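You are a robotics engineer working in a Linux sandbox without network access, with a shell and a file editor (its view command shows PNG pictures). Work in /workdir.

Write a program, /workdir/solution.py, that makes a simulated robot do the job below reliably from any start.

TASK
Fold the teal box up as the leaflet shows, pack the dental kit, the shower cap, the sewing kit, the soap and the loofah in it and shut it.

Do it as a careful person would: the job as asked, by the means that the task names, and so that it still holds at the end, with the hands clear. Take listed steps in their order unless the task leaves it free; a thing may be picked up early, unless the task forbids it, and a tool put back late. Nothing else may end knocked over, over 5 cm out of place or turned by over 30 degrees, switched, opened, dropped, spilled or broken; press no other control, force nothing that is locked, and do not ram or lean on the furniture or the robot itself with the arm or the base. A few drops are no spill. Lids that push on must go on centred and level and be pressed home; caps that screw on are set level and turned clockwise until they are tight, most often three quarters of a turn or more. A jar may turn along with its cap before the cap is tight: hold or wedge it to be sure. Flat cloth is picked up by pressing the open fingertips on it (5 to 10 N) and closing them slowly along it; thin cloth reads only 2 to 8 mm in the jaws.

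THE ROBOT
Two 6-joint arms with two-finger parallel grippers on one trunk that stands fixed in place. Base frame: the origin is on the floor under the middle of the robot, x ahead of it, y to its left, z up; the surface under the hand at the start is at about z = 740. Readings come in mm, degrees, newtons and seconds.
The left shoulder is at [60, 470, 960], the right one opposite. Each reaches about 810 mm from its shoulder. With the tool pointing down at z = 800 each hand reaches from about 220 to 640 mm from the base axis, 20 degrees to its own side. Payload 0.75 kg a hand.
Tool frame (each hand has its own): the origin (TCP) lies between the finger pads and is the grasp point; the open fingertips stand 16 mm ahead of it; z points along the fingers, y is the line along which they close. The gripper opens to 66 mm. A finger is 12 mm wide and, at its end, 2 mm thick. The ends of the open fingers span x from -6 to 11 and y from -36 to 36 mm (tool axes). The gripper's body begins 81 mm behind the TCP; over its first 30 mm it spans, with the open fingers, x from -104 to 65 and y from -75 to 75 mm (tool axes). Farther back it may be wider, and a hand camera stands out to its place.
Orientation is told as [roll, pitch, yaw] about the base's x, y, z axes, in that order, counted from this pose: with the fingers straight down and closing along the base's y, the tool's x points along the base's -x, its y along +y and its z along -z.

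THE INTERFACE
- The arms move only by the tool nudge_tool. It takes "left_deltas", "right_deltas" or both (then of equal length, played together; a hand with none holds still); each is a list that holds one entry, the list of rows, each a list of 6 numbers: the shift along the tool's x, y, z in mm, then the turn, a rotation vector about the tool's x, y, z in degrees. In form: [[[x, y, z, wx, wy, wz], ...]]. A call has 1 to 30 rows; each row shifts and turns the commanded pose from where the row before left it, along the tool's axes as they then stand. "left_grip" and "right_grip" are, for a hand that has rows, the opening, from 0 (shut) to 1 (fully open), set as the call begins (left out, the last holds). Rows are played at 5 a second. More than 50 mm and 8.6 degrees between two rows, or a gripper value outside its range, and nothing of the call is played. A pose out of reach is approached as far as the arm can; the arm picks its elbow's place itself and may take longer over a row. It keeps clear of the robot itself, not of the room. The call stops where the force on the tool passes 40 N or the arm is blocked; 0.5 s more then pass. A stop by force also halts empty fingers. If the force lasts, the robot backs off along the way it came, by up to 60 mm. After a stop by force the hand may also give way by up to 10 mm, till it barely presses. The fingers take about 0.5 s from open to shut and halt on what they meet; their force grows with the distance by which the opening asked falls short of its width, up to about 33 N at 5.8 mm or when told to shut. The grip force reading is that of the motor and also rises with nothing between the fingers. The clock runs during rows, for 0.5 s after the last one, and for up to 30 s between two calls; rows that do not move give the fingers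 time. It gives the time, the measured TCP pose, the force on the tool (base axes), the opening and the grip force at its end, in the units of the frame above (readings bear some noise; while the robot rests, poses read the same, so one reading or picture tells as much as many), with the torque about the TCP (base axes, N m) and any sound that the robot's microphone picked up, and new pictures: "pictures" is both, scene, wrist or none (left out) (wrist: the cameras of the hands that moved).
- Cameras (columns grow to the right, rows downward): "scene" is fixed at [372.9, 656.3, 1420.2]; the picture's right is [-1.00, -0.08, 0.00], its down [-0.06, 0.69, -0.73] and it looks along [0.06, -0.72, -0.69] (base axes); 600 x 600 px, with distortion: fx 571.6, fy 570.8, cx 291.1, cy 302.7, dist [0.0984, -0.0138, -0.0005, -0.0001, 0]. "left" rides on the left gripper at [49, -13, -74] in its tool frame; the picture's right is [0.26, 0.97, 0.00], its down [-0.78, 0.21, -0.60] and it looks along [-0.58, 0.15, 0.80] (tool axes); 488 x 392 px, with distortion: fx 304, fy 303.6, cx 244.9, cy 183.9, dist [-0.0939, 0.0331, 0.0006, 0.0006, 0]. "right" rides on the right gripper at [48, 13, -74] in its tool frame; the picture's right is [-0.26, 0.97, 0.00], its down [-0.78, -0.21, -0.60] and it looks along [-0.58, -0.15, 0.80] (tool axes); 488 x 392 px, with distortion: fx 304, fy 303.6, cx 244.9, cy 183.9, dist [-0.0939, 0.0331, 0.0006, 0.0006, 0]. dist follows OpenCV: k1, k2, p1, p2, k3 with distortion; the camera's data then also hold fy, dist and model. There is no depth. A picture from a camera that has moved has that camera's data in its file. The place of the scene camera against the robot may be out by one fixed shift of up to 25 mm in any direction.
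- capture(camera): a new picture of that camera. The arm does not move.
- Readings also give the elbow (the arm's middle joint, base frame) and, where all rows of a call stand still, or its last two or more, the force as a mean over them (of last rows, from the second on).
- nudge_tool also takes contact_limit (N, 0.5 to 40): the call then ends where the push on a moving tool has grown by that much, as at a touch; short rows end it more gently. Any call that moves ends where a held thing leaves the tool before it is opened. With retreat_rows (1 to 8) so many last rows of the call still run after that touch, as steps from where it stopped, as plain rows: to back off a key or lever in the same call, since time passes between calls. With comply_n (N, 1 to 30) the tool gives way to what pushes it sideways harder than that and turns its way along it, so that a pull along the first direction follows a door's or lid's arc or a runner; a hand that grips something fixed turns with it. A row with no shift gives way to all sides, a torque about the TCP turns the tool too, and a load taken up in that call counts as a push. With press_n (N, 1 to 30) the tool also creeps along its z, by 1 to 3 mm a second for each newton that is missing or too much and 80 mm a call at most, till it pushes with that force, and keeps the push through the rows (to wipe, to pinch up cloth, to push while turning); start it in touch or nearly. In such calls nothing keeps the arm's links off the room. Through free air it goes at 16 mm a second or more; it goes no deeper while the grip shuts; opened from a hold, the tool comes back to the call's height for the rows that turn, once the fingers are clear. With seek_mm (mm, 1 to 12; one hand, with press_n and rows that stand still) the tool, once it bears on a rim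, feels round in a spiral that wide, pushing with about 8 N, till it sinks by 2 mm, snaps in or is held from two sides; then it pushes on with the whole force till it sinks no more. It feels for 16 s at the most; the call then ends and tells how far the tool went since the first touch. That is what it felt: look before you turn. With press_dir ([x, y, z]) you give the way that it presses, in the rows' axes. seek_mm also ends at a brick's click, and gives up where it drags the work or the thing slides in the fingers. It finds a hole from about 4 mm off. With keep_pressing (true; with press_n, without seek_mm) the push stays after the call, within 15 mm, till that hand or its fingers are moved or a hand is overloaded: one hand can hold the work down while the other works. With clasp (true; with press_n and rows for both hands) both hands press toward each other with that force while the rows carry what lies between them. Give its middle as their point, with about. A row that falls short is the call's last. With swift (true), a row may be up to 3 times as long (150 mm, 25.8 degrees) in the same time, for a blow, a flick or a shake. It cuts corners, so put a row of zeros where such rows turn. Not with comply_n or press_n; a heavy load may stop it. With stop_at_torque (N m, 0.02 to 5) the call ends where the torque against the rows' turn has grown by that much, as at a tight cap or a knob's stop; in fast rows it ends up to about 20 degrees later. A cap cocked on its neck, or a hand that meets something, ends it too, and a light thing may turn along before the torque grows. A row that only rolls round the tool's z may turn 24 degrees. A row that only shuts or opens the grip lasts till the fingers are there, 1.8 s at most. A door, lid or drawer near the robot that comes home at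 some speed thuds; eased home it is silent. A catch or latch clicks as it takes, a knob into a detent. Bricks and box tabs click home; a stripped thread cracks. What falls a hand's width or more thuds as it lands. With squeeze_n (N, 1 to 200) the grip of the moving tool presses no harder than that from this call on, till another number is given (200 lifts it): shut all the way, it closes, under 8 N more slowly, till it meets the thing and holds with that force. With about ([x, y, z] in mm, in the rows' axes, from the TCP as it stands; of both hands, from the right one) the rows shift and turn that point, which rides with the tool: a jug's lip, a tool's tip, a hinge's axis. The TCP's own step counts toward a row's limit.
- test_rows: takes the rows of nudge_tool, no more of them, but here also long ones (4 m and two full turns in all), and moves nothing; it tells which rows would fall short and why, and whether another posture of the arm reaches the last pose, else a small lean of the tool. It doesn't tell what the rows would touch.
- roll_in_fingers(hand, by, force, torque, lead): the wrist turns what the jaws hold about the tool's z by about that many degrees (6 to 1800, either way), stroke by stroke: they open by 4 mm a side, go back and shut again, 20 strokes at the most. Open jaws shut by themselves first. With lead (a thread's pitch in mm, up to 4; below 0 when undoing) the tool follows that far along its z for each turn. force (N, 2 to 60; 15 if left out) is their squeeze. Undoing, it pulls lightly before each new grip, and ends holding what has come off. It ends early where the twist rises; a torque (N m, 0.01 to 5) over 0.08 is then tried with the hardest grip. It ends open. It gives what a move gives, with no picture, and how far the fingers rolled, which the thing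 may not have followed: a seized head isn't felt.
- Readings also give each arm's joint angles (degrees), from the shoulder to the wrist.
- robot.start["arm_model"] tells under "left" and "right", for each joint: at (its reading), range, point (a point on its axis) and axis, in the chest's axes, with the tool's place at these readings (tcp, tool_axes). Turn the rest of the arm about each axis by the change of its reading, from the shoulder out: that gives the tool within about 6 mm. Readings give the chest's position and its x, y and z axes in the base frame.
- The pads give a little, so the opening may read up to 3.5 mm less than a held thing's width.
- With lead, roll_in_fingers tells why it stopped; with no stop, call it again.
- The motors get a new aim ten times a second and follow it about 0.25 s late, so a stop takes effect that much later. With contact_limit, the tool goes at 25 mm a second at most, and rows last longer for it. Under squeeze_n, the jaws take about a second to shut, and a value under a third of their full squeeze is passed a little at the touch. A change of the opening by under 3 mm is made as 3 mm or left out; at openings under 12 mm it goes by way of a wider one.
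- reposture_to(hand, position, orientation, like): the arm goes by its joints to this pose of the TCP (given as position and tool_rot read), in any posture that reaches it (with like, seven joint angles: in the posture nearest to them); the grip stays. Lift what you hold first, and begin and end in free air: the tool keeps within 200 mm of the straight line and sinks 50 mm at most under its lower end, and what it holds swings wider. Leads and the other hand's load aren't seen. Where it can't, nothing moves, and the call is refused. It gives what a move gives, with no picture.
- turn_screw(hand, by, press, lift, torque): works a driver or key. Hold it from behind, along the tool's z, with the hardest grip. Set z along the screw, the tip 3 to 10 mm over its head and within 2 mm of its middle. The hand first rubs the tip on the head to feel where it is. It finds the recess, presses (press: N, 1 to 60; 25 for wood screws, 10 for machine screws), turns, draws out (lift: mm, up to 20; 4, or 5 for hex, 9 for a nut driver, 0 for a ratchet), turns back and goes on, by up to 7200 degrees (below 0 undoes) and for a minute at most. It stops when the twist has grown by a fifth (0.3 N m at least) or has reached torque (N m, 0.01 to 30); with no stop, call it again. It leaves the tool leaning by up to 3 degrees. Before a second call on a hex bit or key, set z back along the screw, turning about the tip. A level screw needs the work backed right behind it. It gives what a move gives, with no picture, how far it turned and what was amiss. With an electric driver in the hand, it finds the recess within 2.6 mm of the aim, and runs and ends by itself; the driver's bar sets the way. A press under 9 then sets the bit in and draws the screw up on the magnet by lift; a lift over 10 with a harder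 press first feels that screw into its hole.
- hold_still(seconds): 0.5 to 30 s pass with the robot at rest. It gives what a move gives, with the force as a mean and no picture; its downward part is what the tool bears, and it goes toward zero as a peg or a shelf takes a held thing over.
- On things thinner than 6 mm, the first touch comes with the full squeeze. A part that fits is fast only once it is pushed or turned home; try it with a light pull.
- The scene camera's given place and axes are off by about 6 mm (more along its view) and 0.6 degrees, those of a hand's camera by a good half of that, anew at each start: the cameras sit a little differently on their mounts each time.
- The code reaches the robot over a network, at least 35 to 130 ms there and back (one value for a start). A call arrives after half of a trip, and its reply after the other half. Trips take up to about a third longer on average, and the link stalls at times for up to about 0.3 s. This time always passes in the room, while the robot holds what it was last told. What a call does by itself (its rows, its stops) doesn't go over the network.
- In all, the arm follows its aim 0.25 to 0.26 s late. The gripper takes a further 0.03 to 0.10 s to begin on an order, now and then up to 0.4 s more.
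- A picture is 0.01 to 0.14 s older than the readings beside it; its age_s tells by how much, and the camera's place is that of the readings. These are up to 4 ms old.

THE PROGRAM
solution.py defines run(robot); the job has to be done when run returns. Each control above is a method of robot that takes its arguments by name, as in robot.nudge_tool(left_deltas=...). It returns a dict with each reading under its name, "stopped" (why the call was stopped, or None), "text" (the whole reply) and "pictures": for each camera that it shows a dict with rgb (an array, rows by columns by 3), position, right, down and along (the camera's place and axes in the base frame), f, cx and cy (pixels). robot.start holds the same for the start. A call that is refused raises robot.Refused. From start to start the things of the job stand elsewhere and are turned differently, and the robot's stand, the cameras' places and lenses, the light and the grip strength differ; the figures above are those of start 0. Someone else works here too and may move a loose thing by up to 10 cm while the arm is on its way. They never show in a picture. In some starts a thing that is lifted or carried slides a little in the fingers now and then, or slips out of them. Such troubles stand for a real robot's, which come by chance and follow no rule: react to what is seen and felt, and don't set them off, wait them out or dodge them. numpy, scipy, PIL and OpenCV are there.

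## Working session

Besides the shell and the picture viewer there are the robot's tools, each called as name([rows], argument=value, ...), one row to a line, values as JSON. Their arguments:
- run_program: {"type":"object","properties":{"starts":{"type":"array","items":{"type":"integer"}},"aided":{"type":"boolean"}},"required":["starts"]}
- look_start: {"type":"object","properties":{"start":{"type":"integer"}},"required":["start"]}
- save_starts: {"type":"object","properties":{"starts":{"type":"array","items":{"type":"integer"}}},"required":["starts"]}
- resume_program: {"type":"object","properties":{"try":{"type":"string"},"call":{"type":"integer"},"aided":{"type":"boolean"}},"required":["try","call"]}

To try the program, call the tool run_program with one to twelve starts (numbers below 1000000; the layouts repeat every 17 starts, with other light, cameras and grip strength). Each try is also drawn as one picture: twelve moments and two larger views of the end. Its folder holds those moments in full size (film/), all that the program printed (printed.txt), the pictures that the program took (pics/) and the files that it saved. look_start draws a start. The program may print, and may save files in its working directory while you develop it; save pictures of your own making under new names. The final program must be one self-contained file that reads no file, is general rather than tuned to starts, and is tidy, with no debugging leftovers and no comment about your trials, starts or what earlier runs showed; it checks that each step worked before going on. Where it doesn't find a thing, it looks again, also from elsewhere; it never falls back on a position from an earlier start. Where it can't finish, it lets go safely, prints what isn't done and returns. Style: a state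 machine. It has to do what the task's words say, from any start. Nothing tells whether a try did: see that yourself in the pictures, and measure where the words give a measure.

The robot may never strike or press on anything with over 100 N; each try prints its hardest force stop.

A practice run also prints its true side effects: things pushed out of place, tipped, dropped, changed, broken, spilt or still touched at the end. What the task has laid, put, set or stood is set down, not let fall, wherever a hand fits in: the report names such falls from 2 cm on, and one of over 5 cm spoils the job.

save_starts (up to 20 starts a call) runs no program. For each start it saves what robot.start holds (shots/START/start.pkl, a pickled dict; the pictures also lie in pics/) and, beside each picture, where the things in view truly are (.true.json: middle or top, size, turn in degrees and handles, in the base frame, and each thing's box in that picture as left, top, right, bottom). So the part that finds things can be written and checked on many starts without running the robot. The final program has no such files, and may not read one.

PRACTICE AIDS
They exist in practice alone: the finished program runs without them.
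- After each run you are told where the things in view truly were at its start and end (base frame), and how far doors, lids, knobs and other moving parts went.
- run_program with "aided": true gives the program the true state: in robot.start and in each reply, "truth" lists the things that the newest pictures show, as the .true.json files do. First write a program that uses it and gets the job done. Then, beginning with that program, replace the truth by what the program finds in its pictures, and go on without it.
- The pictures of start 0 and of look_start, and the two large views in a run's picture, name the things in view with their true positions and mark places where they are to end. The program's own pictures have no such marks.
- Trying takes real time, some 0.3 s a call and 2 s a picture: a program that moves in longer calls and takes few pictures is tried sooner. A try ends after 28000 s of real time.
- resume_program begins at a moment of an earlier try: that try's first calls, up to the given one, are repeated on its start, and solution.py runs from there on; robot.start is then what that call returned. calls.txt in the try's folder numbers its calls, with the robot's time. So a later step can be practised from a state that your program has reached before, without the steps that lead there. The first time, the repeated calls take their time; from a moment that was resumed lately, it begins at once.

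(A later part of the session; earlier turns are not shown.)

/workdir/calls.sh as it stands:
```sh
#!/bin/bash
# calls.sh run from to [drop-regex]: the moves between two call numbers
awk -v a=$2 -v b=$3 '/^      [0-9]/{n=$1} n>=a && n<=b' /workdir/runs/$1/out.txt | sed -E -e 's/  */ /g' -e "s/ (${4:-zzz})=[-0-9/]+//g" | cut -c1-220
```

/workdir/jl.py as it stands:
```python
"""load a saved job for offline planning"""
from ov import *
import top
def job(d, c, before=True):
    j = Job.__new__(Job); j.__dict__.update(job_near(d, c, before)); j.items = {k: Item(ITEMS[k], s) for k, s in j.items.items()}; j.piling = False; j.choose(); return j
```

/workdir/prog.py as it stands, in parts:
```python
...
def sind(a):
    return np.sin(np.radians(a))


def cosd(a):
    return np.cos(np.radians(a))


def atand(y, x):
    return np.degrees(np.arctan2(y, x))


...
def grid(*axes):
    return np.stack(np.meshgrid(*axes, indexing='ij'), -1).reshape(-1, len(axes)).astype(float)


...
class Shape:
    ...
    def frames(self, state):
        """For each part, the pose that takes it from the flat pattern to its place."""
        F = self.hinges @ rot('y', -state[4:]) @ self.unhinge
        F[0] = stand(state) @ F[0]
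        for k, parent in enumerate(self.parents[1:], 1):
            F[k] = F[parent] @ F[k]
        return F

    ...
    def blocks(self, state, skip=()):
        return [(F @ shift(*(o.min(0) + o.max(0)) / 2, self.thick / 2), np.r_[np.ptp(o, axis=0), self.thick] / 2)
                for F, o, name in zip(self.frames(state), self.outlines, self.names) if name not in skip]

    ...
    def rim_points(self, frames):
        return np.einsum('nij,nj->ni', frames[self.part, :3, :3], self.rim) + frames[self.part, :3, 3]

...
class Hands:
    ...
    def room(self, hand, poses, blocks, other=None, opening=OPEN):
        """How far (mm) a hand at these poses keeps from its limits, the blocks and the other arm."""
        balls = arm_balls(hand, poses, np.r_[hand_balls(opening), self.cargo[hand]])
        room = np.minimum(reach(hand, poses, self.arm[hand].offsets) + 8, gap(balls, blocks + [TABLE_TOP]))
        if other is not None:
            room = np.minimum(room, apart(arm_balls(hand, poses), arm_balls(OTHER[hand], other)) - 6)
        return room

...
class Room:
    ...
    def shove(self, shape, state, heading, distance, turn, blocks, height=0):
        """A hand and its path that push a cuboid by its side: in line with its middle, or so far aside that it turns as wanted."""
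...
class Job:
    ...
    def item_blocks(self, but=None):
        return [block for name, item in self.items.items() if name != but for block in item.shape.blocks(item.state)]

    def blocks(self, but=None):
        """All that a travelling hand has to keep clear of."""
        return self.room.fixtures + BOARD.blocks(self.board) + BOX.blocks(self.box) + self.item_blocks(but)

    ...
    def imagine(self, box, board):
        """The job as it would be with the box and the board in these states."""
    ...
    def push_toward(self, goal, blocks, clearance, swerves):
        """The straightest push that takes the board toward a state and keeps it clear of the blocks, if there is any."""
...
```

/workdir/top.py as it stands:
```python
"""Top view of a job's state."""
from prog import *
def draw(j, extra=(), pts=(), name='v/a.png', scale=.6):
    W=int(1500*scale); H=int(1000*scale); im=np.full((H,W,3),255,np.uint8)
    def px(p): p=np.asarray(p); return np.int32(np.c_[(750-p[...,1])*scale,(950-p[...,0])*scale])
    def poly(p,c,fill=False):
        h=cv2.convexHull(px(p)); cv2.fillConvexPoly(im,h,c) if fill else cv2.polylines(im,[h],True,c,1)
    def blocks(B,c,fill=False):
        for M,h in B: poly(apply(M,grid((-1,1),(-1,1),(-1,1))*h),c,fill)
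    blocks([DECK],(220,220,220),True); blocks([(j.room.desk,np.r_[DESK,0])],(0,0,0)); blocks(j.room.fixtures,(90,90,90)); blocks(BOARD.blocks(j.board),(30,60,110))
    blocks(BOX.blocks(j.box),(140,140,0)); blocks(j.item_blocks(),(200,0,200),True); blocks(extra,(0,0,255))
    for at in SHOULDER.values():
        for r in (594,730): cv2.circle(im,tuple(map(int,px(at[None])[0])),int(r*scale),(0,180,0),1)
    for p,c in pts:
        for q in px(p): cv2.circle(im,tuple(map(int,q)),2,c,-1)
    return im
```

```bash
cd /workdir && ./calls.sh 083_start39 510 570 | cut -c1-260
```

```text
 510 L[82 339 305] e[2 -1 0] F[0 1 -4] g66 581,156,788/118/33 to=90 ba=33 fl=59 rfe=89 rbe=89 rw=97 L=90 lfe=88 lbe=88 lw=98
 see 513 box [591.4 161.9 118.4 17.3] err [10.4 5.9] 0.4 tilt 33 moved 6 fr=90/89 to=90/90 in=90/89 ba=17/33 fl=60/59 R=90/90 rfe=90/90 rbe=90/89 rw=97/97 L=90/90 lfe=90/90 lbe=90/88 lw=99/98
== 513 t817 real1341 set_out
 514 L[17 -56 130] e[3 -5 0] F[9 7 0] g36 591,162,760/119/12 fr=89 to=90 in=89 fl=59 R=90 rfe=89 rbe=89 L=90 lfe=88 lbe=88 lw=98
 518 L[-1 -66 81] e[-1 1 1] F[11 8 1] g36 591,162,760/119/12 fr=89 to=90 in=89 ba=33 fl=59 R=90 rfe=89 rbe=89 L=90 lfe=88 lbe=88 lw=98
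 519 L[-1 -67 81] e[-1 0 2] F[11 8 1] g9 589,160,759/119/12 fr=90 to=89 in=92 ba=33 fl=59 R=90 rfe=89 rbe=89 L=90 lfe=88 lbe=88 lw=98
 STOP stopped in row 30 (left hand): the force on the tool passed its limit at 43 N (the readings are from after the stop); the commanded pose is now the measured one
 520 L[133 248 45] e[0 0 0] F[0 0 0] g9 309,77,741/179/0 fr=90 to=93 in=88 fl=59 R=90 rfe=89 rbe=89 L=90 lfe=88 lbe=88 lw=98
Trouble: stopped in row 30 (left hand): the force on the tool passed its limit at 43 N (the readings are from after the stop); the commanded pose is now the measured one
 521 R[-157 313 169] e[0 0 0] F[-1 3 -3] g66 309,77,742/179/0 fr=90 to=93 in=88 fl=59 R=90 rfe=89 rbe=89 L=90 lfe=88 lbe=88 lw=98
 522 R[-157 312 190] e[0 -1 1] F[0 -1 -3] g66 309,77,742/179/0 fr=90 to=93 in=88 fl=59 R=90 rfe=89 rbe=89 L=90 lfe=88 lbe=88 lw=98
 524 L[134 249 45] e[1 0 0] F[1 0 -1] g22 309,77,741/179/0 fr=90 to=92 in=87 fl=59 R=90 rfe=89 rbe=89 L=90 lfe=88 lbe=88 lw=98
 525 L[133 248 116] e[0 0 1] F[1 0 -5] g22 309,77,741/179/0 fr=90 to=92 in=87 fl=59 R=90 rfe=89 rbe=89 L=90 lfe=88 lbe=88 lw=98
== 526 t853 real1411 review
 527 L[10 112 196] e[1 0 -2] F[6 4 0] g65 309,77,741/179/0 fr=90 to=92 in=87 ba=33 fl=59 rw=97 L=90 lfe=88 lbe=88 lw=98
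 528 R[-110 205 219] e[2 2 0] F[-5 7 0] g66 309,77,741/179/0 fr=90 to=92 in=87 ba=33 fl=59 rw=97 L=90 lfe=88 lbe=88 lw=98
 see 531 box [473.3 308.6 149.8 9.6] err [164.3 231.6] -29.2 tilt 0 moved 211 fr=90/90 to=90/92 in=90/87 ba=10/33 fl=60/59 R=90/90 rfe=90/90 rbe=90/89 rw=97/97 L=90/90 lfe=90/90 lbe=90/88 lw=99/98
 532 L[160 -127 244] e[1 1 0] F[-5 -4 0] g65 R[-313 460 196] e[-3 2 -4] F[-2 -10 -2] g66 309,77,741/179/0 ba=33 fl=59 rw=97 L=90 lfe=88 lbe=88 lw=98
 see 536 dental kit True [ 670.2 -265.5 748. 43. ] ('err', array([-6.8, -3.5]), np.float64(0.0), 758.0, 0)
 see 536 shower cap True [ 652.1 -170.1 748. 43.2] ('err', array([-3.9, -1.1]), np.float64(0.2), 758.0, 0)
 see 536 sewing kit True [ 583.2 -234.5 748. 43.2] ('err', array([-2.8, 0.5]), np.float64(0.2), 756.0, 0)
 see 536 soap True [ 591.7 -107.2 748. 43.4] ('err', array([-4.3, -2.2]), np.float64(0.4), 757.0, 0)
 see 536 loofah True [ 523.8 -170.7 748. 43.2] ('err', array([-2.2, 0.3]), np.float64(0.2), 759.0, 0)
 see 536 dental kit True [ 670.8 -264.8 748. 43.1] ('err', array([-6.2, -2.8]), np.float64(0.1), 758.0, 0)
 see 536 shower cap True [ 652.1 -170.1 748. 43.2] ('err', array([-3.9, -1.1]), np.float64(0.2), 758.0, 0)
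 see 536 sewing kit True [ 583.2 -234.5 748. 43.2] ('err', array([-2.8, 0.5]), np.float64(0.2), 756.0, 0)
 see 536 soap True [ 591.7 -107.2 748. 43.4] ('err', array([-4.3, -2.2]), np.float64(0.4), 757.0, 0)
 see 536 loofah True [ 523.8 -170.7 748. 43.2] ('err', array([-2.2, 0.3]), np.float64(0.2), 759.0, 0)
 see 536 board [ 609.9 -194.9 740. 43.2] ('err', array([-4.1, 0.1]), np.float64(0.2))
== 536 t863 real1424 set_out
 537 L[-102 15 98] e[-1 0 0] F[11 0 0] g35 R[-343 738 173] e[1 3 -1] F[-7 -3 0] g66 309,77,741/179/0 fr=90 to=92 in=87 ba=33 fl=59 L=90 lfe=88 lbe=88 lw=98
the box seems moved
Trouble: the box has moved
 540 R[-341 739 172] e[2 1 -1] F[-7 -3 -1] g66 309,77,741/179/0 fr=90 to=92 in=87 ba=33 fl=59 L=90 lfe=88 lbe=88 lw=98
 541 R[-342 739 192] e[1 1 -1] F[0 -1 -4] g66 309,77,741/179/0 fr=90 to=92 in=87 ba=33 fl=59 L=90 lfe=88 lbe=88 lw=98
 542 L[-105 14 97] e[-2 -1 0] F[-3 -1 1] g50 309,77,741/179/0 fr=90 to=92 in=87 ba=33 fl=59 L=90 lfe=88 lbe=88 lw=98
 543 L[-100 16 115] e[2 1 -3] F[-1 -1 -5] g50 309,77,741/179/0 fr=90 to=92 in=87 ba=33 fl=59 L=90 lfe=88 lbe=88 lw=98
== 543 t890 real1472 review
 544 L[-4 -69 215] e[3 -2 -3] F[-12 -1 0] g65 R[108 210 218] e[4 1 -1] F[-1 11 0] g66 309,77,741/179/0 fr=90 to=92 in=87 ba=33 R=90 rfe=89 rbe=89 L=90 lfe=88 lbe=88
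 see 547 box [575.4 234.4 130. 7.4] err [266.4 157.4] -49.0 tilt 0 moved 139 fr=90/90 to=90/92 in=90/87 ba=7/33 fl=60/59 R=90/90 rfe=90/90 rbe=90/89 rw=97/97 L=90/90 lfe=90/90 lbe=90/88 lw=99/98
 548 L[317 -34 239] e[1 3 -5] F[-5 -7 2] g65 R[-190 305 151] e[-1 2 -2] F[0 -5 -1] g66 309,77,741/179/0 ba=33 fl=59 rw=97 L=90 lfe=88 lbe=88 lw=98
 see 552 dental kit True [ 673.2 -264.5 748. 41.1] ('err', array([-3.8, -2.5]), np.float64(-1.9), 758.0, 0)
 see 552 shower cap True [ 657.9 -175.3 748. 42.7] ('err', array([ 1.9, -6.3]), np.float64(-0.3), 758.0, 0)
 see 552 sewing kit True [ 584.3 -234.9 748. 43.5] ('err', array([-1.7, 0.1]), np.float64(0.5), 756.0, 0)
 see 552 soap True [ 593.7 -106.2 748. 43.1] ('err', array([-2.3, -1.2]), np.float64(0.1), 757.0, 0)
 see 552 loofah True [ 524.8 -171.2 748. 43.1] ('err', array([-1.2, -0.2]), np.float64(0.1), 759.0, 0)
 see 552 dental kit True [ 673.2 -264.5 748. 41.1] ('err', array([-3.8, -2.5]), np.float64(-1.9), 758.0, 0)
 see 552 shower cap True [ 657.9 -175.4 748. 42.4] ('err', array([ 1.9, -6.4]), np.float64(-0.6), 758.0, 0)
 see 552 sewing kit True [ 584.3 -234.9 748. 43.5] ('err', array([-1.7, 0.1]), np.float64(0.5), 756.0, 0)
 see 552 soap True [ 593.7 -106.2 748. 43.2] ('err', array([-2.3, -1.2]), np.float64(0.2), 757.0, 0)
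 see 552 loofah True [ 524.8 -171.2 748. 43.1] ('err', array([-1.2, -0.2]), np.float64(0.1), 759.0, 0)
 see 552 board [ 611. -192.8 740. 43.3] ('err', array([-3. , 2.2]), np.float64(0.3))
== 552 t898 real1485 set_out
 553 L[102 11 95] e[0 -1 -1] F[6 4 1] g35 R[-449 610 171] e[0 3 -3] F[-5 -4 -1] g66 309,77,741/179/0 fr=90 to=92 in=87 fl=59 R=90 L=90 lfe=88 lbe=88 lw=98
 556 L[102 5 40] e[0 0 -1] F[-1 -1 3] g35 309,77,741/179/0 fr=90 to=92 in=87 ba=33 fl=59 R=90 L=90 lfe=88 lbe=88
 557 L[102 4 39] e[1 -1 -2] F[0 -1 2] g0 309,77,741/179/0 fr=90 to=92 in=87 ba=33 fl=59 R=90 L=90 lfe=88 lbe=88
Trouble: the wall is not between the jaws
 558 R[-448 612 169] e[1 1 -2] F[-5 -5 0] g66 309,77,741/179/0 fr=90 to=92 in=87 fl=59 R=90 L=90 lfe=88 lbe=88 lw=98
 559 R[-449 611 190] e[0 1 -1] F[-1 -1 -4] g66 309,77,741/179/0 fr=90 to=92 in=87 ba=33 fl=59 R=90 L=90 lfe=88 lbe=88
 560 L[103 4 38] e[1 0 0] F[-2 -1 3] g14 309,77,741/179/0 fr=90 to=92 in=87 ba=33 fl=59 R=90 L=90 lfe=88 lbe=88
 561 L[105 3 111] e[2 0 -4] F[0 0 -5] g14 309,77,741/179/0 fr=90 to=92 in=87 fl=59 R=90 L=90 lfe=88 lbe=88 lw=98
== 561 t931 real1542 review
 562 L[73 129 281] e[-1 5 -2] F[-1 -1 -5] g66 R[31 228 219] e[3 -3 0] F[-3 12 -1] g66 309,77,741/179/0 fr=90 to=92 in=87 ba=33 R=90 rfe=89 rbe=89 L=90 lfe=88 lbe=88 lw=98
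 see 565 box [573.5 236.6 130.6 6.5] err [264.5 159.6] -48.4 tilt 0 moved 3 fr=90/90 to=90/92 in=90/87 ba=6/33 fl=60/59 R=90/90 rfe=90/90 rbe=90/89 rw=96/97 L=90/90 lfe=90/90 lbe=90/88 lw=99/98
 566 L[315 -41 245] e[2 -2 1] F[-4 -6 0] g66 R[-215 325 168] e[-3 0 0] F[-1 -6 -1] g66 309,77,741/179/0 ba=33 fl=59 rw=97 L=90 lfe=88 lbe=88 lw=98
 see 569 dental kit True [ 672.8 -261.2 748. 44.2] ('err', array([-4.2, 0.8]), np.float64(1.2), 758.0, 0)
 see 569 shower cap True [ 650.5 -170.3 748. 43.2] ('err', array([-5.5, -1.3]), np.float64(0.2), 758.0, 0)
 see 569 sewing kit True [ 583. -235.9 748. 43.6] ('err', array([-3. , -0.9]), np.float64(0.6), 756.0, 0)
 see 569 soap True [ 591.9 -107.6 748. 43.8] ('err', array([-4.1, -2.6]), np.float64(0.8), 757.0, 0)
 see 569 loofah True [ 523.5 -172.3 748. 42.7] ('err', array([-2.5, -1.3]), np.float64(-0.3), 759.0, 0)
 see 569 dental kit True [ 672.8 -261.2 748. 44.3] ('err', array([-4.2, 0.8]), np.float64(1.3), 758.0, 0)
 see 569 shower cap True [ 650.5 -170.3 748. 43.3] ('err', array([-5.5, -1.3]), np.float64(0.3), 758.0, 0)
 see 569 sewing kit True [ 583. -235.9 748. 43.6] ('err', array([-3. , -0.9]), np.float64(0.6), 756.0, 0)
 see 569 soap True [ 592. -107.5 748. 43.9] ('err', array([-4. , -2.5]), np.float64(0.9), 757.0, 0)
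 see 569 loofah True [ 523.5 -172.3 748. 42.6] ('err', array([-2.5, -1.3]), np.float64(-0.4), 759.0, 0)
 see 569 board [ 608.2 -197.5 740. 43.3] ('err', array([-5.8, -2.5]), np.float64(0.3))
== 569 t938 real1554 set_out
 570 L[102 11 92] e[1 1 -2] F[7 4 1] g36 R[-446 615 174] e[1 4 0] F[-5 -5 -1] g66 309,77,741/179/0 fr=90 to=92 in=87 fl=59 R=90 L=90 lfe=88 lbe=88 lw=98
```

```bash
cd /workdir && python3 ov.py 083_start39 533 534 535 549 550 551
```

```text
(no output)
```

View /workdir/v/a.png

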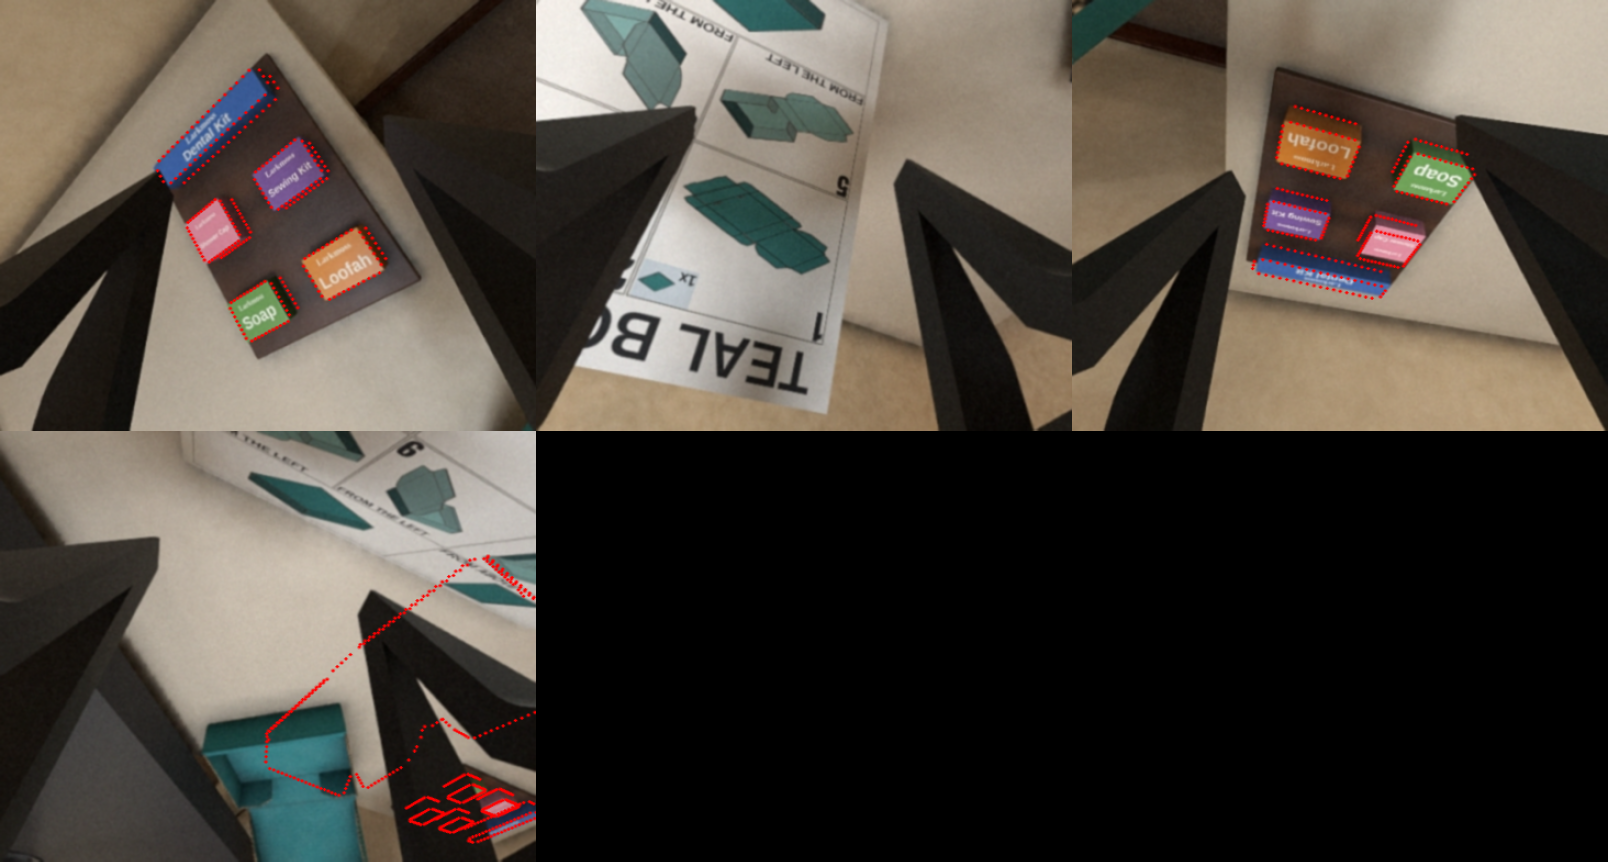

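```bash
cd /workdir && grep "see.*box" runs/083_start39/out.txt | sed -n 14,22p | cut -c1-150; python3 ov.py 083_start39 511 512 513; ./calls.sh 083_start46 470 486 | cut -c1-170;  grep "see.*board" runs/083_start46/out.txt; grep "see.*board" runs/083_start43/out.txt
```

```text
   see 403 box [369.9 179.3 178.4  34.9] err [-1.1 17.3] -0.6 tilt 34 moved 2 fr=90/89 to=90/90 in=90/89 ba=35/35 R=90/90 rfe=90/90 rbe=90/89 L=90/90 
   see 415 box [596.  165.9 118.3  34.6] err [17.   7.9] -0.7 tilt 34 moved 3 fr=90/89 to=90/90 in=90/89 ba=35/34 R=90/90 rfe=90/90 rbe=90/89 L=90/90 
   see 448 box [590.5 163.9 118.6  18.4] err [10.5  6.9] 0.6 tilt 33 moved 6 fr=90/89 to=90/90 in=90/89 ba=18/34 R=90/90 rfe=90/90 rbe=90/89 rw=91/97 
   see 482 box [593.8 158.  117.3  18.5] err [12.8  2. ] -0.7 tilt 33 moved 8 fr=90/89 to=90/90 in=90/89 ba=19/33 R=90/90 rfe=90/90 rbe=90/89 rw=97/97
   see 513 box [591.4 161.9 118.4  17.3] err [10.4  5.9] 0.4 tilt 33 moved 6 fr=90/89 to=90/90 in=90/89 ba=17/33 fl=60/59 R=90/90 rfe=90/90 rbe=90/89 
   see 531 box [473.3 308.6 149.8   9.6] err [164.3 231.6] -29.2 tilt 0 moved 211 fr=90/90 to=90/92 in=90/87 ba=10/33 fl=60/59 R=90/90 rfe=90/90 rbe=9
   see 547 box [575.4 234.4 130.    7.4] err [266.4 157.4] -49.0 tilt 0 moved 139 fr=90/90 to=90/92 in=90/87 ba=7/33 fl=60/59 R=90/90 rfe=90/90 rbe=90
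   see 565 box [573.5 236.6 130.6   6.5] err [264.5 159.6] -48.4 tilt 0 moved 3 fr=90/90 to=90/92 in=90/87 ba=6/33 fl=60/59 R=90/90 rfe=90/90 rbe=90/8
   see 583 box [574.9 235.9 131.    5.9] err [265.9 158.9] -48.0 tilt 0 moved 2 fr=90/90 to=90/92 in=90/87 ba=6/33 fl=60/59 R=90/90 rfe=90/90 rbe=90/8
 470 L[-70 101 90] e[0 0 0] F[1 0 -5] g30 330,248,741/177/0 fr=89 to=91 in=88 ba=33 fl=60 rw=98 L=90 lfe=90 lbe=90
 471 L[-36 -55 219] e[0 2 1] F[-1 1 -5] g66 R[187 164 199] e[2 0 -2] F[1 8 0] g66 330,248,741/177/0 fr=89 to=91 in=88 fl=60 rfe=88 rbe=88 rw=98 L=90 lfe=90 lbe=90
 see 474 box [325. 252. 177. 0.] err [-5. 4.] -0.0 tilt 0 moved 3 fr=90/89 to=90/91 in=90/88 ba=31/33 fl=58/60 R=90/90 rfe=90/90 rbe=90/88 rw=97/98 L=90/90 lfe=90/90 lbe=
== 474 t820 real1330 put_board_back
 475 L[-204 74 218] e[-1 -2 0] F[10 -5 -2] g66 R[-91 252 202] e[-3 2 1] F[5 7 0] g66 330,248,741/177/0 to=91 ba=33 fl=60 rfe=88 rbe=88 rw=98 L=90 lfe=90 lbe=90 lw=98
 see 478 dental kit True [572.1 -87.3 748. -52.6] ('err', array([-1.9, 2.7]), np.float64(0.4), 758.0, 0)
 see 478 shower cap True [667. -75.8 748. -52.7] ('err', array([-2. , 3.2]), np.float64(0.3), 758.0, 0)
 see 478 sewing kit True [608.3 0.6 748. -52.7] ('err', array([-2.7, 3.6]), np.float64(0.3), 756.0, 0)
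 see 478 soap True [737. -21.9 748. -52.3] ('err', array([-2. , 4.1]), np.float64(0.7), 757.0, 0)
 see 478 loofah True [678.8 54.6 748. -52.4] ('err', array([-2.2, 4.6]), np.float64(0.6), 759.0, 0)
 see 478 dental kit True [572.1 -87.3 748. -52.6] ('err', array([-1.9, 2.7]), np.float64(0.4), 758.0, 0)
 see 478 shower cap True [667. -75.8 748. -52.7] ('err', array([-2. , 3.2]), np.float64(0.3), 758.0, 0)
 see 478 sewing kit True [608.3 0.6 748. -52.7] ('err', array([-2.7, 3.6]), np.float64(0.3), 756.0, 0)
 see 478 soap True [737. -21.9 748. -52.2] ('err', array([-2. , 4.1]), np.float64(0.8), 757.0, 0)
 see 478 loofah True [678.8 54.6 748. -52.4] ('err', array([-2.2, 4.6]), np.float64(0.6), 759.0, 0)
 see 478 board [646.3 -32.3 740. -52.5] ('err', array([-1.7, 2.7]), np.float64(0.5))
 479 L[-204 77 218] e[0 0 1] F[8 -5 -2] g66 R[-91 254 197] e[-2 3 -4] F[-7 -10 0] g66 330,248,741/177/0 to=91 in=88 ba=33 fl=60 rfe=88 rbe=88 L=90 lfe=90 lbe=90 lw=98
 see 483 dental kit True [572.1 -87.3 748. -52.6] ('err', array([-1.9, 2.7]), np.float64(0.4), 758.0, 0)
 see 483 shower cap True [667.1 -75.7 748. -52.8] ('err', array([-1.9, 3.3]), np.float64(0.2), 758.0, 0)
 see 483 sewing kit True [608.3 0.8 748. -52.7] ('err', array([-2.7, 3.8]), np.float64(0.3), 756.0, 0)
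 see 483 soap True [737.1 -21.8 748. -52.3] ('err', array([-1.9, 4.2]), np.float64(0.7), 757.0, 0)
 see 483 loofah True [678.9 54.6 748. -52.7] ('err', array([-2.1, 4.6]), np.float64(0.3), 759.0, 0)
 see 483 dental kit True [572.1 -87.3 748. -52.6] ('err', array([-1.9, 2.7]), np.float64(0.4), 758.0, 0)
 see 483 shower cap True [667.1 -75.7 748. -52.8] ('err', array([-1.9, 3.3]), np.float64(0.2), 758.0, 0)
 see 483 sewing kit True [608.3 0.8 748. -52.7] ('err', array([-2.7, 3.8]), np.float64(0.3), 756.0, 0)
 see 483 soap True [737.1 -21.8 748. -52.3] ('err', array([-1.9, 4.2]), np.float64(0.7), 757.0, 0)
 see 483 loofah True [678.9 54.6 748. -52.7] ('err', array([-2.1, 4.6]), np.float64(0.3), 759.0, 0)
 see 483 board [646.3 -32.2 740. -52.5] ('err', array([-1.7, 2.8]), np.float64(0.5))
== 483 t828 real1350 pack
 484 R[-122 312 288] e[-1 3 -4] F[-1 -2 -4] g66 330,248,741/177/0 to=91 in=88 ba=33 fl=60 L=90 lfe=90 lbe=90 lw=98
 486 L[-103 142 207] e[1 1 -2] F[-5 7 0] g66 330,248,741/177/0 to=91 in=88 ba=33 fl=60 rfe=88 rbe=88 L=90 lfe=90 lbe=90 lw=98
 see 489 dental kit True [572. -87. 748. -52.7] ('err', array([-2., 3.]), np.float64(0.3), 758.0, 0)
   see 80 board [578.7  60.1 740.  -46.7] ('err', array([-2.3,  4.1]), np.float64(0.3))
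   see 93 board [646.1 -31.4 740.  -52.7] ('err', array([-1.9,  3.6]), np.float64(0.3))
   see 478 board [646.3 -32.3 740.  -52.5] ('err', array([-1.7,  2.7]), np.float64(0.5))
   see 483 board [646.3 -32.2 740.  -52.5] ('err', array([-1.7,  2.8]), np.float64(0.5))
   see 603 board [645.  -30.8 740.  -52.7] ('err', array([-3. ,  4.2]), np.float64(0.3))
   see 607 board [645.2 -31.  740.  -52.7] ('err', array([-2.8,  4. ]), np.float64(0.3))
   see 611 board [645.1 -30.8 740.  -52.7] ('err', array([-2.9,  4.2]), np.float64(0.3))
   see 615 board [645.3 -30.9 740.  -52.7] ('err', array([-2.7,  4.1]), np.float64(0.3))
   see 619 board [645.  -30.9 740.  -52.7] ('err', array([-3. ,  4.1]), np.float64(0.3))
   see 623 board [645.1 -30.9 740.  -52.7] ('err', array([-2.9,  4.1]), np.float64(0.3))
   see 627 board [645.1 -30.9 740.  -52.7] ('err', array([-2.9,  4.1]), np.float64(0.3))
   see 631 board [645.  -30.9 740.  -52.7] ('err', array([-3. ,  4.1]), np.float64(0.3))
   see 635 board [645.  -31.  740.  -52.7] ('err', array([-3.,  4.]), np.float64(0.3))
   see 639 board [645.  -30.9 740.  -52.7] ('err', array([-3. ,  4.1]), np.float64(0.3))
   see 643 board [645.  -31.  740.  -52.7] ('err', array([-3.,  4.]), np.float64(0.3))
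   see 647 board [645.1 -31.  740.  -52.7] ('err', array([-2.9,  4. ]), np.float64(0.3))
   see 651 board [645.1 -30.9 740.  -52.7] ('err', array([-2.9,  4.1]), np.float64(0.3))
   see 91 board [541.6   4.9 740.  -67.5] ('err', array([-0.4, -1.1]), np.float64(0.5))
   see 107 board [593.6 -95.  740.  -62.9] ('err', array([ 0.6, -2. ]), np.float64(0.1))
   see 120 board [615.5 -86.4 740.  -65.4] ('err', array([-0.5, -1.4]), np.float64(0.6))
   see 551 board [616.5 -86.5 740.  -65.3] ('err', array([ 0.5, -1.5]), np.float64(0.7))
   see 566 board [566.6  -6.2 740.  -69.3] ('err', array([ 0.6, -1.2]), np.float64(-0.3))
   see 579 board [564.9  -3.1 740.  -68.5] ('err', array([-0.1, -1.1]), np.float64(0.5))
   see 592 board [564.7  -2.6 740.  -68.4] ('err', array([-0.3, -0.6]), np.float64(0.6))
   see 606 board [563.8  -0.8 740.  -67.9] ('err', array([-0.2, -0.8]), np.float64(0.1))
```

View /workdir/v/a.png

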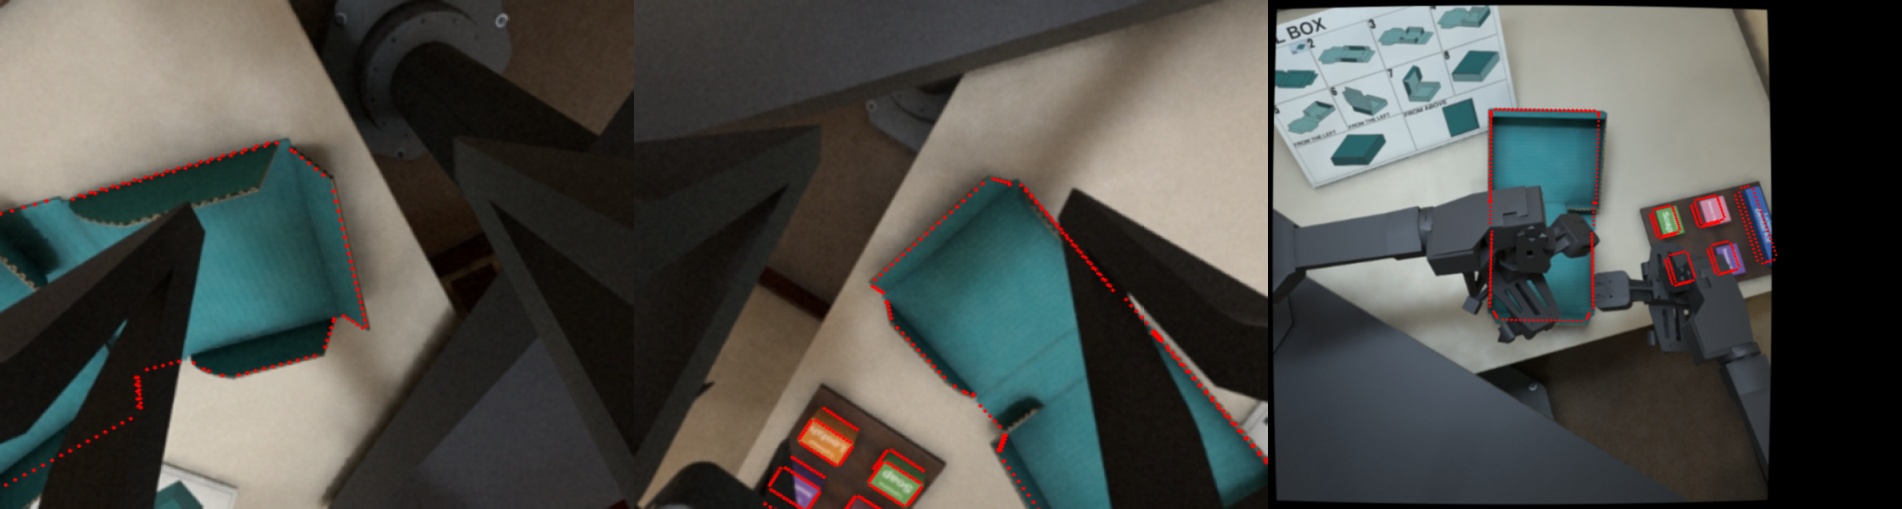

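```bash
cd /workdir && cat > t2.py <<'E'
from jl import *
ims=[]
for d,c in (('083_start46',75),('083_start46',474),('083_start43',547),('083_start43',606)):
    j=job(d,c); print(d,c,j.board,j.board_home)
    pts=[]
    # map of board positions from which a push home exists
    for x,y in grid(range(-160,161,20),range(-160,161,20)):
        if 30<np.hypot(x,y)<165:
            then=j.imagine(j.box,np.r_[j.board_home[:2]+[x,y],j.board[2:]])
            p=then.push_toward(j.board_home,[],0,SWERVES[:7]); q=p or then.push_toward(j.board_home,[],0,SWERVES[:19])
            pts.append((then.board[None,:3],(0,160,0) if p else (0,200,255) if q else (0,0,255)))
    ims.append(top.draw(j,pts=pts,scale=.55))
cv2.imwrite('v/a.png',np.vstack([np.hstack(ims[:2]),np.hstack(ims[2:])]))
E
time python3 t2.py;  ./calls.sh 083_start46 80 93 | cut -c1-120 | grep -v see; ./calls.sh 083_start43 551 606 | cut -c1-120 | grep -v see
```

```text
083_start46 75 [578.6  59.9 740.  -46.7   0. ] [578.6  59.9 740.  -46.7   0. ]
083_start46 474 [646.1 -31.4 740.  -52.7   0. ] [578.6  59.9 740.  -46.7   0. ]
083_start43 547 [615.5 -86.4 740.  -65.4   0. ] [542.4   4.8 740.  -67.7   0. ]
083_start43 606 [563.8  -0.8 740.  -67.9   0. ] [542.4   4.8 740.  -67.7   0. ]
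 81 L[-64 -222 57] e[0 1 0] F[4 7 3] g0 R[-747 -95 242] e[0 0 -2] F[0 -6 0] g66 324,250,742/83/0 R=89 rfe=-38 rbe=-38
 82 L[-64 -221 30] e[1 2 -2] F[0 0 3] g0 324,250,742/83/0 R=89 rfe=-38 rbe=-38
 83 L[-66 -225 5] e[-2 -2 3] F[3 6 4] g0 324,250,742/83/0 R=89 rfe=-38 rbe=-38
 84 L[-66 -225 5] e[-2 -2 2] F[1 4 6] g0 324,250,742/83/0 R=89 rfe=-38 rbe=-38
 85 L[-83 -231 5] e[-4 0 2] F[3 8 6] g0 324,250,742/83/0 R=89 rfe=-38 rbe=-38
 86 L[-183 -286 5] e[-4 2 2] F[9 12 4] g0 324,250,742/83/0 R=89 rfe=-38 rbe=-38
 87 L[-183 -284 6] e[-1 2 2] F[4 5 1] g0 324,250,742/83/0 R=89 rfe=-38 rbe=-38
 88 L[-184 -285 9] e[-2 1 4] F[0 1 -1] g0 324,250,742/83/0 R=89 rfe=-38 rbe=-38
 89 L[-182 -283 65] e[0 3 -5] F[-1 -1 -4] g0 324,250,742/83/0 R=89 rfe=-38 rbe=-38
 90 L[-173 -183 138] e[1 3 -3] F[-2 -4 -2] g66 R[-416 -159 218] e[-1 0 0] F[-4 6 -1] g66 324,250,742/83/0 R=89 rfe=-38 r
== 93 t192 real367 move_box
 552 R[319 -356 59] e[0 3 0] F[-9 -1 4] g0 318,144,741/7/0 fr=89 to=91 in=88 ba=34 R=90 rfe=90 rbe=87 rw=97
 553 R[319 -354 36] e[0 4 2] F[-8 -1 3] g0 318,144,741/7/0 fr=89 to=91 in=88 ba=34 R=90 rfe=90 rbe=87 rw=97
 554 R[320 -363 3] e[2 -5 0] F[-9 -1 4] g0 318,144,741/7/0 fr=89 to=91 in=88 ba=34 R=90 rfe=90 rbe=87 rw=97
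 555 R[320 -363 1] e[2 -4 -2] F[-2 1 3] g0 318,144,741/7/0 fr=89 to=91 in=88 ba=34 R=90 rfe=90 rbe=87 rw=97
 556 R[312 -359 1] e[2 -15 -2] F[12 -2 0] g0 318,144,741/7/0 fr=89 to=91 in=88 ba=34 R=90 rfe=90 rbe=87 rw=97
 557 R[257 -266 1] e[6 -18 -2] F[9 -3 -1] g0 318,144,741/7/0 fr=89 to=91 in=88 ba=34 R=90 rfe=90 rbe=87 rw=97
 558 R[256 -266 1] e[-1 0 0] F[10 4 -2] g0 318,144,741/7/0 fr=89 to=91 in=88 ba=34 R=90 rfe=90 rbe=87 rw=97
 559 R[256 -266 1] e[-1 0 0] F[3 0 -4] g0 318,144,741/7/0 fr=89 to=91 in=88 ba=34 R=90 rfe=90 rbe=87 rw=97
 560 R[255 -268 61] e[-2 -2 -5] F[10 4 -5] g0 318,144,741/7/0 fr=89 to=91 in=88 ba=34 R=90 rfe=90 rbe=87 rw=97
 561 L[163 -9 167] e[1 5 0] F[-6 8 -1] g66 R[204 -347 139] e[-1 -4 -4] F[10 3 -3] g66 318,144,741/7/0 fr=89 to=91 in=88 
 567 R[301 -271 62] e[2 -2 4] F[-11 -5 2] g0 318,144,741/7/0 fr=89 to=91 in=88 ba=34 R=90 rfe=87 rbe=87 rw=97
 568 R[300 -271 36] e[2 -1 2] F[-10 -3 3] g0 318,144,741/7/0 fr=89 to=91 in=88 ba=34 R=90 rfe=87 rbe=87 rw=97
 569 R[297 -268 4] e[-2 2 0] F[-9 -4 3] g0 318,144,741/7/0 fr=89 to=91 in=88 ba=34 R=90 rfe=87 rbe=87 rw=97
 570 R[296 -266 1] e[-3 3 -2] F[-9 -3 4] g0 318,144,741/7/0 fr=89 to=91 in=88 ba=34 R=90 rfe=87 rbe=87 rw=97
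 571 R[294 -266 1] e[-2 -1 -2] F[13 2 -1] g0 318,144,741/7/0 fr=89 to=91 in=88 ba=34 R=90 rfe=87 rbe=87 rw=97
 572 R[286 -263 1] e[10 -22 -2] F[12 -2 0] g0 318,144,741/7/0 fr=89 to=91 in=88 ba=34 R=90 rfe=87 rbe=87 rw=97
 573 R[285 -263 1] e[-1 0 0] F[12 5 -2] g0 318,144,741/7/0 fr=89 to=91 in=88 ba=34 R=90 rfe=87 rbe=87 rw=97
 574 R[285 -263 1] e[-1 0 0] F[9 3 -3] g0 318,144,741/7/0 fr=89 to=91 in=88 ba=34 R=90 rfe=87 rbe=87 rw=97
 575 R[284 -264 57] e[-2 -1 -9] F[8 3 -5] g0 318,144,741/7/0 fr=89 to=91 in=88 ba=34 R=90 rfe=87 rbe=87 rw=97
 576 L[164 -11 167] e[2 3 0] F[-6 7 -1] g66 R[164 -169 225] e[0 0 -1] F[3 2 -4] g66 318,144,741/7/0 fr=89 to=91 in=88 ba
 580 R[309 -262 63] e[1 1 4] F[-9 -4 3] g0 318,144,741/7/0 fr=89 to=91 in=88 ba=34 R=90 rfe=87 rbe=87 rw=97
 581 R[309 -262 38] e[2 1 5] F[-1 0 3] g0 318,144,741/7/0 fr=89 to=91 in=88 ba=34 R=90 rfe=87 rbe=87 rw=97
 582 R[306 -264 1] e[-1 -1 -3] F[-10 -2 4] g0 318,144,741/7/0 fr=89 to=91 in=88 ba=34 R=90 rfe=87 rbe=87 rw=97
 583 R[307 -264 1] e[-1 -1 -2] F[-12 -4 8] g0 318,144,741/7/0 fr=89 to=91 in=88 ba=34 R=90 rfe=87 rbe=87 rw=97
 584 R[306 -264 1] e[1 -4 -2] F[14 2 0] g0 318,144,741/7/0 fr=89 to=91 in=88 ba=34 R=90 rfe=87 rbe=87 rw=97
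 585 R[297 -259 1] e[10 -22 -2] F[14 -2 0] g0 318,144,741/7/0 fr=89 to=91 in=88 ba=34 R=90 rfe=87 rbe=87 rw=97
 586 R[296 -259 1] e[-1 0 -1] F[12 5 -1] g0 318,144,741/7/0 fr=89 to=91 in=88 ba=34 R=90 rfe=87 rbe=87 rw=97
 587 R[296 -259 1] e[-1 0 0] F[10 4 -5] g0 318,144,741/7/0 fr=89 to=91 in=88 ba=34 R=90 rfe=87 rbe=87 rw=97
 588 R[296 -262 60] e[-2 -3 -6] F[13 5 -4] g0 318,144,741/7/0 fr=89 to=91 in=88 ba=34 R=90 rfe=87 rbe=87 rw=97
 589 L[164 -11 167] e[1 3 0] F[-6 7 -1] g66 R[162 -168 223] e[-2 1 -3] F[5 3 -4] g66 318,144,741/7/0 fr=89 to=91 in=88 b
 593 R[310 -266 64] e[2 -4 5] F[-6 -2 2] g0 318,144,741/7/0 fr=89 to=91 in=88 ba=34 R=90 rfe=87 rbe=87 rw=97
 595 R[310 -264 36] e[2 -2 3] F[-10 -3 3] g0 318,144,741/7/0 fr=89 to=91 in=88 ba=34 R=90 rfe=87 rbe=87 rw=97
 596 R[307 -256 7] e[-1 6 4] F[-3 0 4] g0 318,144,741/7/0 fr=89 to=91 in=88 ba=34 R=90 rfe=87 rbe=87 rw=97
 597 R[305 -257 1] e[-3 5 -3] F[-6 -1 7] g0 318,144,741/7/0 fr=89 to=91 in=88 ba=34 R=90 rfe=87 rbe=87 rw=97
 598 R[302 -257 1] e[-3 1 -2] F[14 2 -1] g0 318,144,741/7/0 fr=89 to=91 in=88 ba=34 R=90 rfe=87 rbe=87 rw=97
 599 R[297 -257 1] e[9 -20 -2] F[15 -1 0] g0 318,144,741/7/0 fr=89 to=91 in=88 ba=34 R=90 rfe=87 rbe=87 rw=97
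 600 R[295 -257 1] e[-2 0 0] F[12 5 -2] g0 318,144,741/7/0 fr=89 to=91 in=88 ba=34 R=90 rfe=87 rbe=87 rw=97
 601 R[295 -257 1] e[-2 0 0] F[1 2 -2] g0 318,144,741/7/0 fr=89 to=91 in=88 ba=34 R=90 rfe=87 rbe=87 rw=97
 602 R[293 -261 54] e[-3 -4 -12] F[3 1 -6] g0 318,144,741/7/0 fr=89 to=91 in=88 ba=34 R=90 rfe=87 rbe=87 rw=97
 603 L[164 -11 167] e[1 3 0] F[-7 6 -2] g66 R[162 -167 228] e[-2 2 2] F[12 7 0] g66 318,144,741/7/0 fr=89 to=91 in=88 ba
== 606 t1026 real1586 pack
real	1m11.752s
user	1m5.054s
sys	0m5.913s
```

View /workdir/v/a.png

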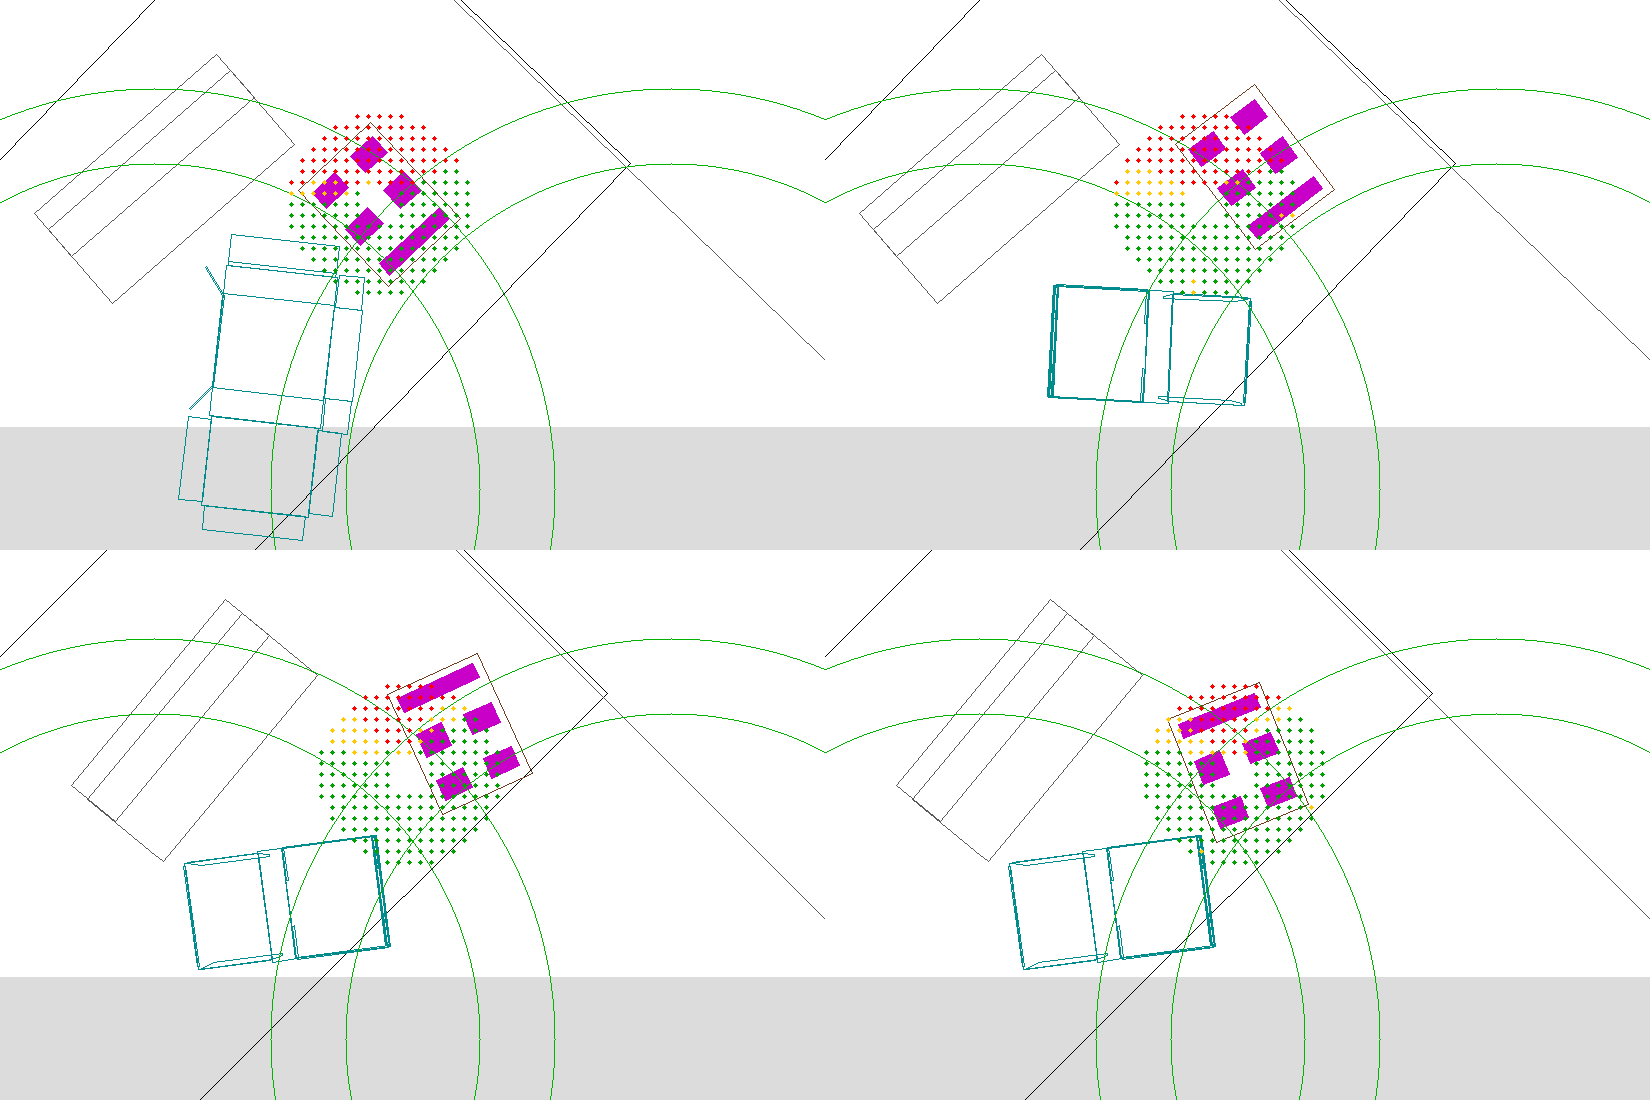

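```bash
cd /workdir && cat > t2.py <<'E'
from jl import *
for d,c in (('083_start46',474),('083_start46',483),('083_start46',607)):
    j=job(d,c); print(d,c,j.board,j.board_home, j.board_waits)
    x,y=j.board_home[:2]-j.board[:2]; rim = BOARD.rim_points(BOARD.frames(j.board))
    for swerve in SWERVES[:19]:
        heading, distance = atand(y, x) + swerve, np.hypot(x, y) * cosd(swerve)
        R=(rim + [distance * cosd(heading), distance * sind(heading), 0], 0)
        print(swerve, '%.0f %.0f'%(gap(R,j.room.fixtures),gap(R,BOX.blocks(j.box))), bool(j.room.shove(BOARD,j.board,heading,distance,6,j.item_blocks())), bool(j.room.shove(BOARD,j.board,heading,distance,6,j.item_blocks()+BOX.blocks(j.box))),bool(j.room.shove(BOARD,j.board,heading,distance*.7,6,j.item_blocks()+BOX.blocks(j.box))),end=' | ')
    print()
E
time python3 t2.py
```

```text
083_start46 474 [646.1 -31.4 740.  -52.7   0. ] [578.6  59.9 740.  -46.7   0. ] {'front', 'right_wing', 'right_front_ear', 'right_back_ear', 'tabs', 'inner', 'left_wing', 'left_back_ear', 'left', 'flap', 'left_front_ear', 'back'}
0 58 48 False False False | -5 48 50 False False False | 5 68 48 False False False | -10 39 54 False False False | 10 78 50 False False False | -15 31 61 False False True | 15 87 52 False False False | -20 23 69 False False True | 20 96 55 False False False | -25 17 78 False False True | 25 99 60 False False False | -30 12 87 False False False | 30 99 65 False False False | -35 15 96 False False False | 35 99 70 False False False | -40 19 99 False False False | 40 99 76 False False False | -45 27 99 False False False | 45 99 82 False False False | 
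083_start46 483 [646.3 -32.2 740.  -52.5   0. ] [578.6  59.9 740.  -46.7   0. ] {'shut'}
0 58 48 False False False | -5 49 50 False False False | 5 68 48 False False False | -10 39 54 False False False | 10 78 50 False False False | -15 31 61 False False True | 15 87 52 False False False | -20 23 69 False False True | 20 96 56 False False False | -25 17 78 False False True | 25 99 60 False False False | -30 12 87 False False False | 30 99 65 False False False | -35 15 96 False False False | 35 99 70 False False False | -40 19 99 False False False | 40 99 76 False False False | -45 27 99 False False False | 45 99 83 False False False | 
083_start46 607 [645.2 -31.  740.  -52.7   0. ] [578.6  59.9 740.  -46.7   0. ] {'shut'}
0 58 47 False False False | -5 48 49 False False False | 5 68 48 False False False | -10 39 54 False False False | 10 78 49 False False False | -15 31 60 False False True | 15 87 52 False False False | -20 23 68 False False True | 20 95 55 False False False | -25 17 77 False False False | 25 99 59 False False False | -30 13 86 False False False | 30 99 64 False False False | -35 15 95 False False False | 35 99 70 False False False | -40 20 99 False False False | 40 99 76 False False False | -45 27 99 False False False | 45 99 82 False False False | 
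real	0m2.648s
user	0m2.494s
sys	0m0.171s
```

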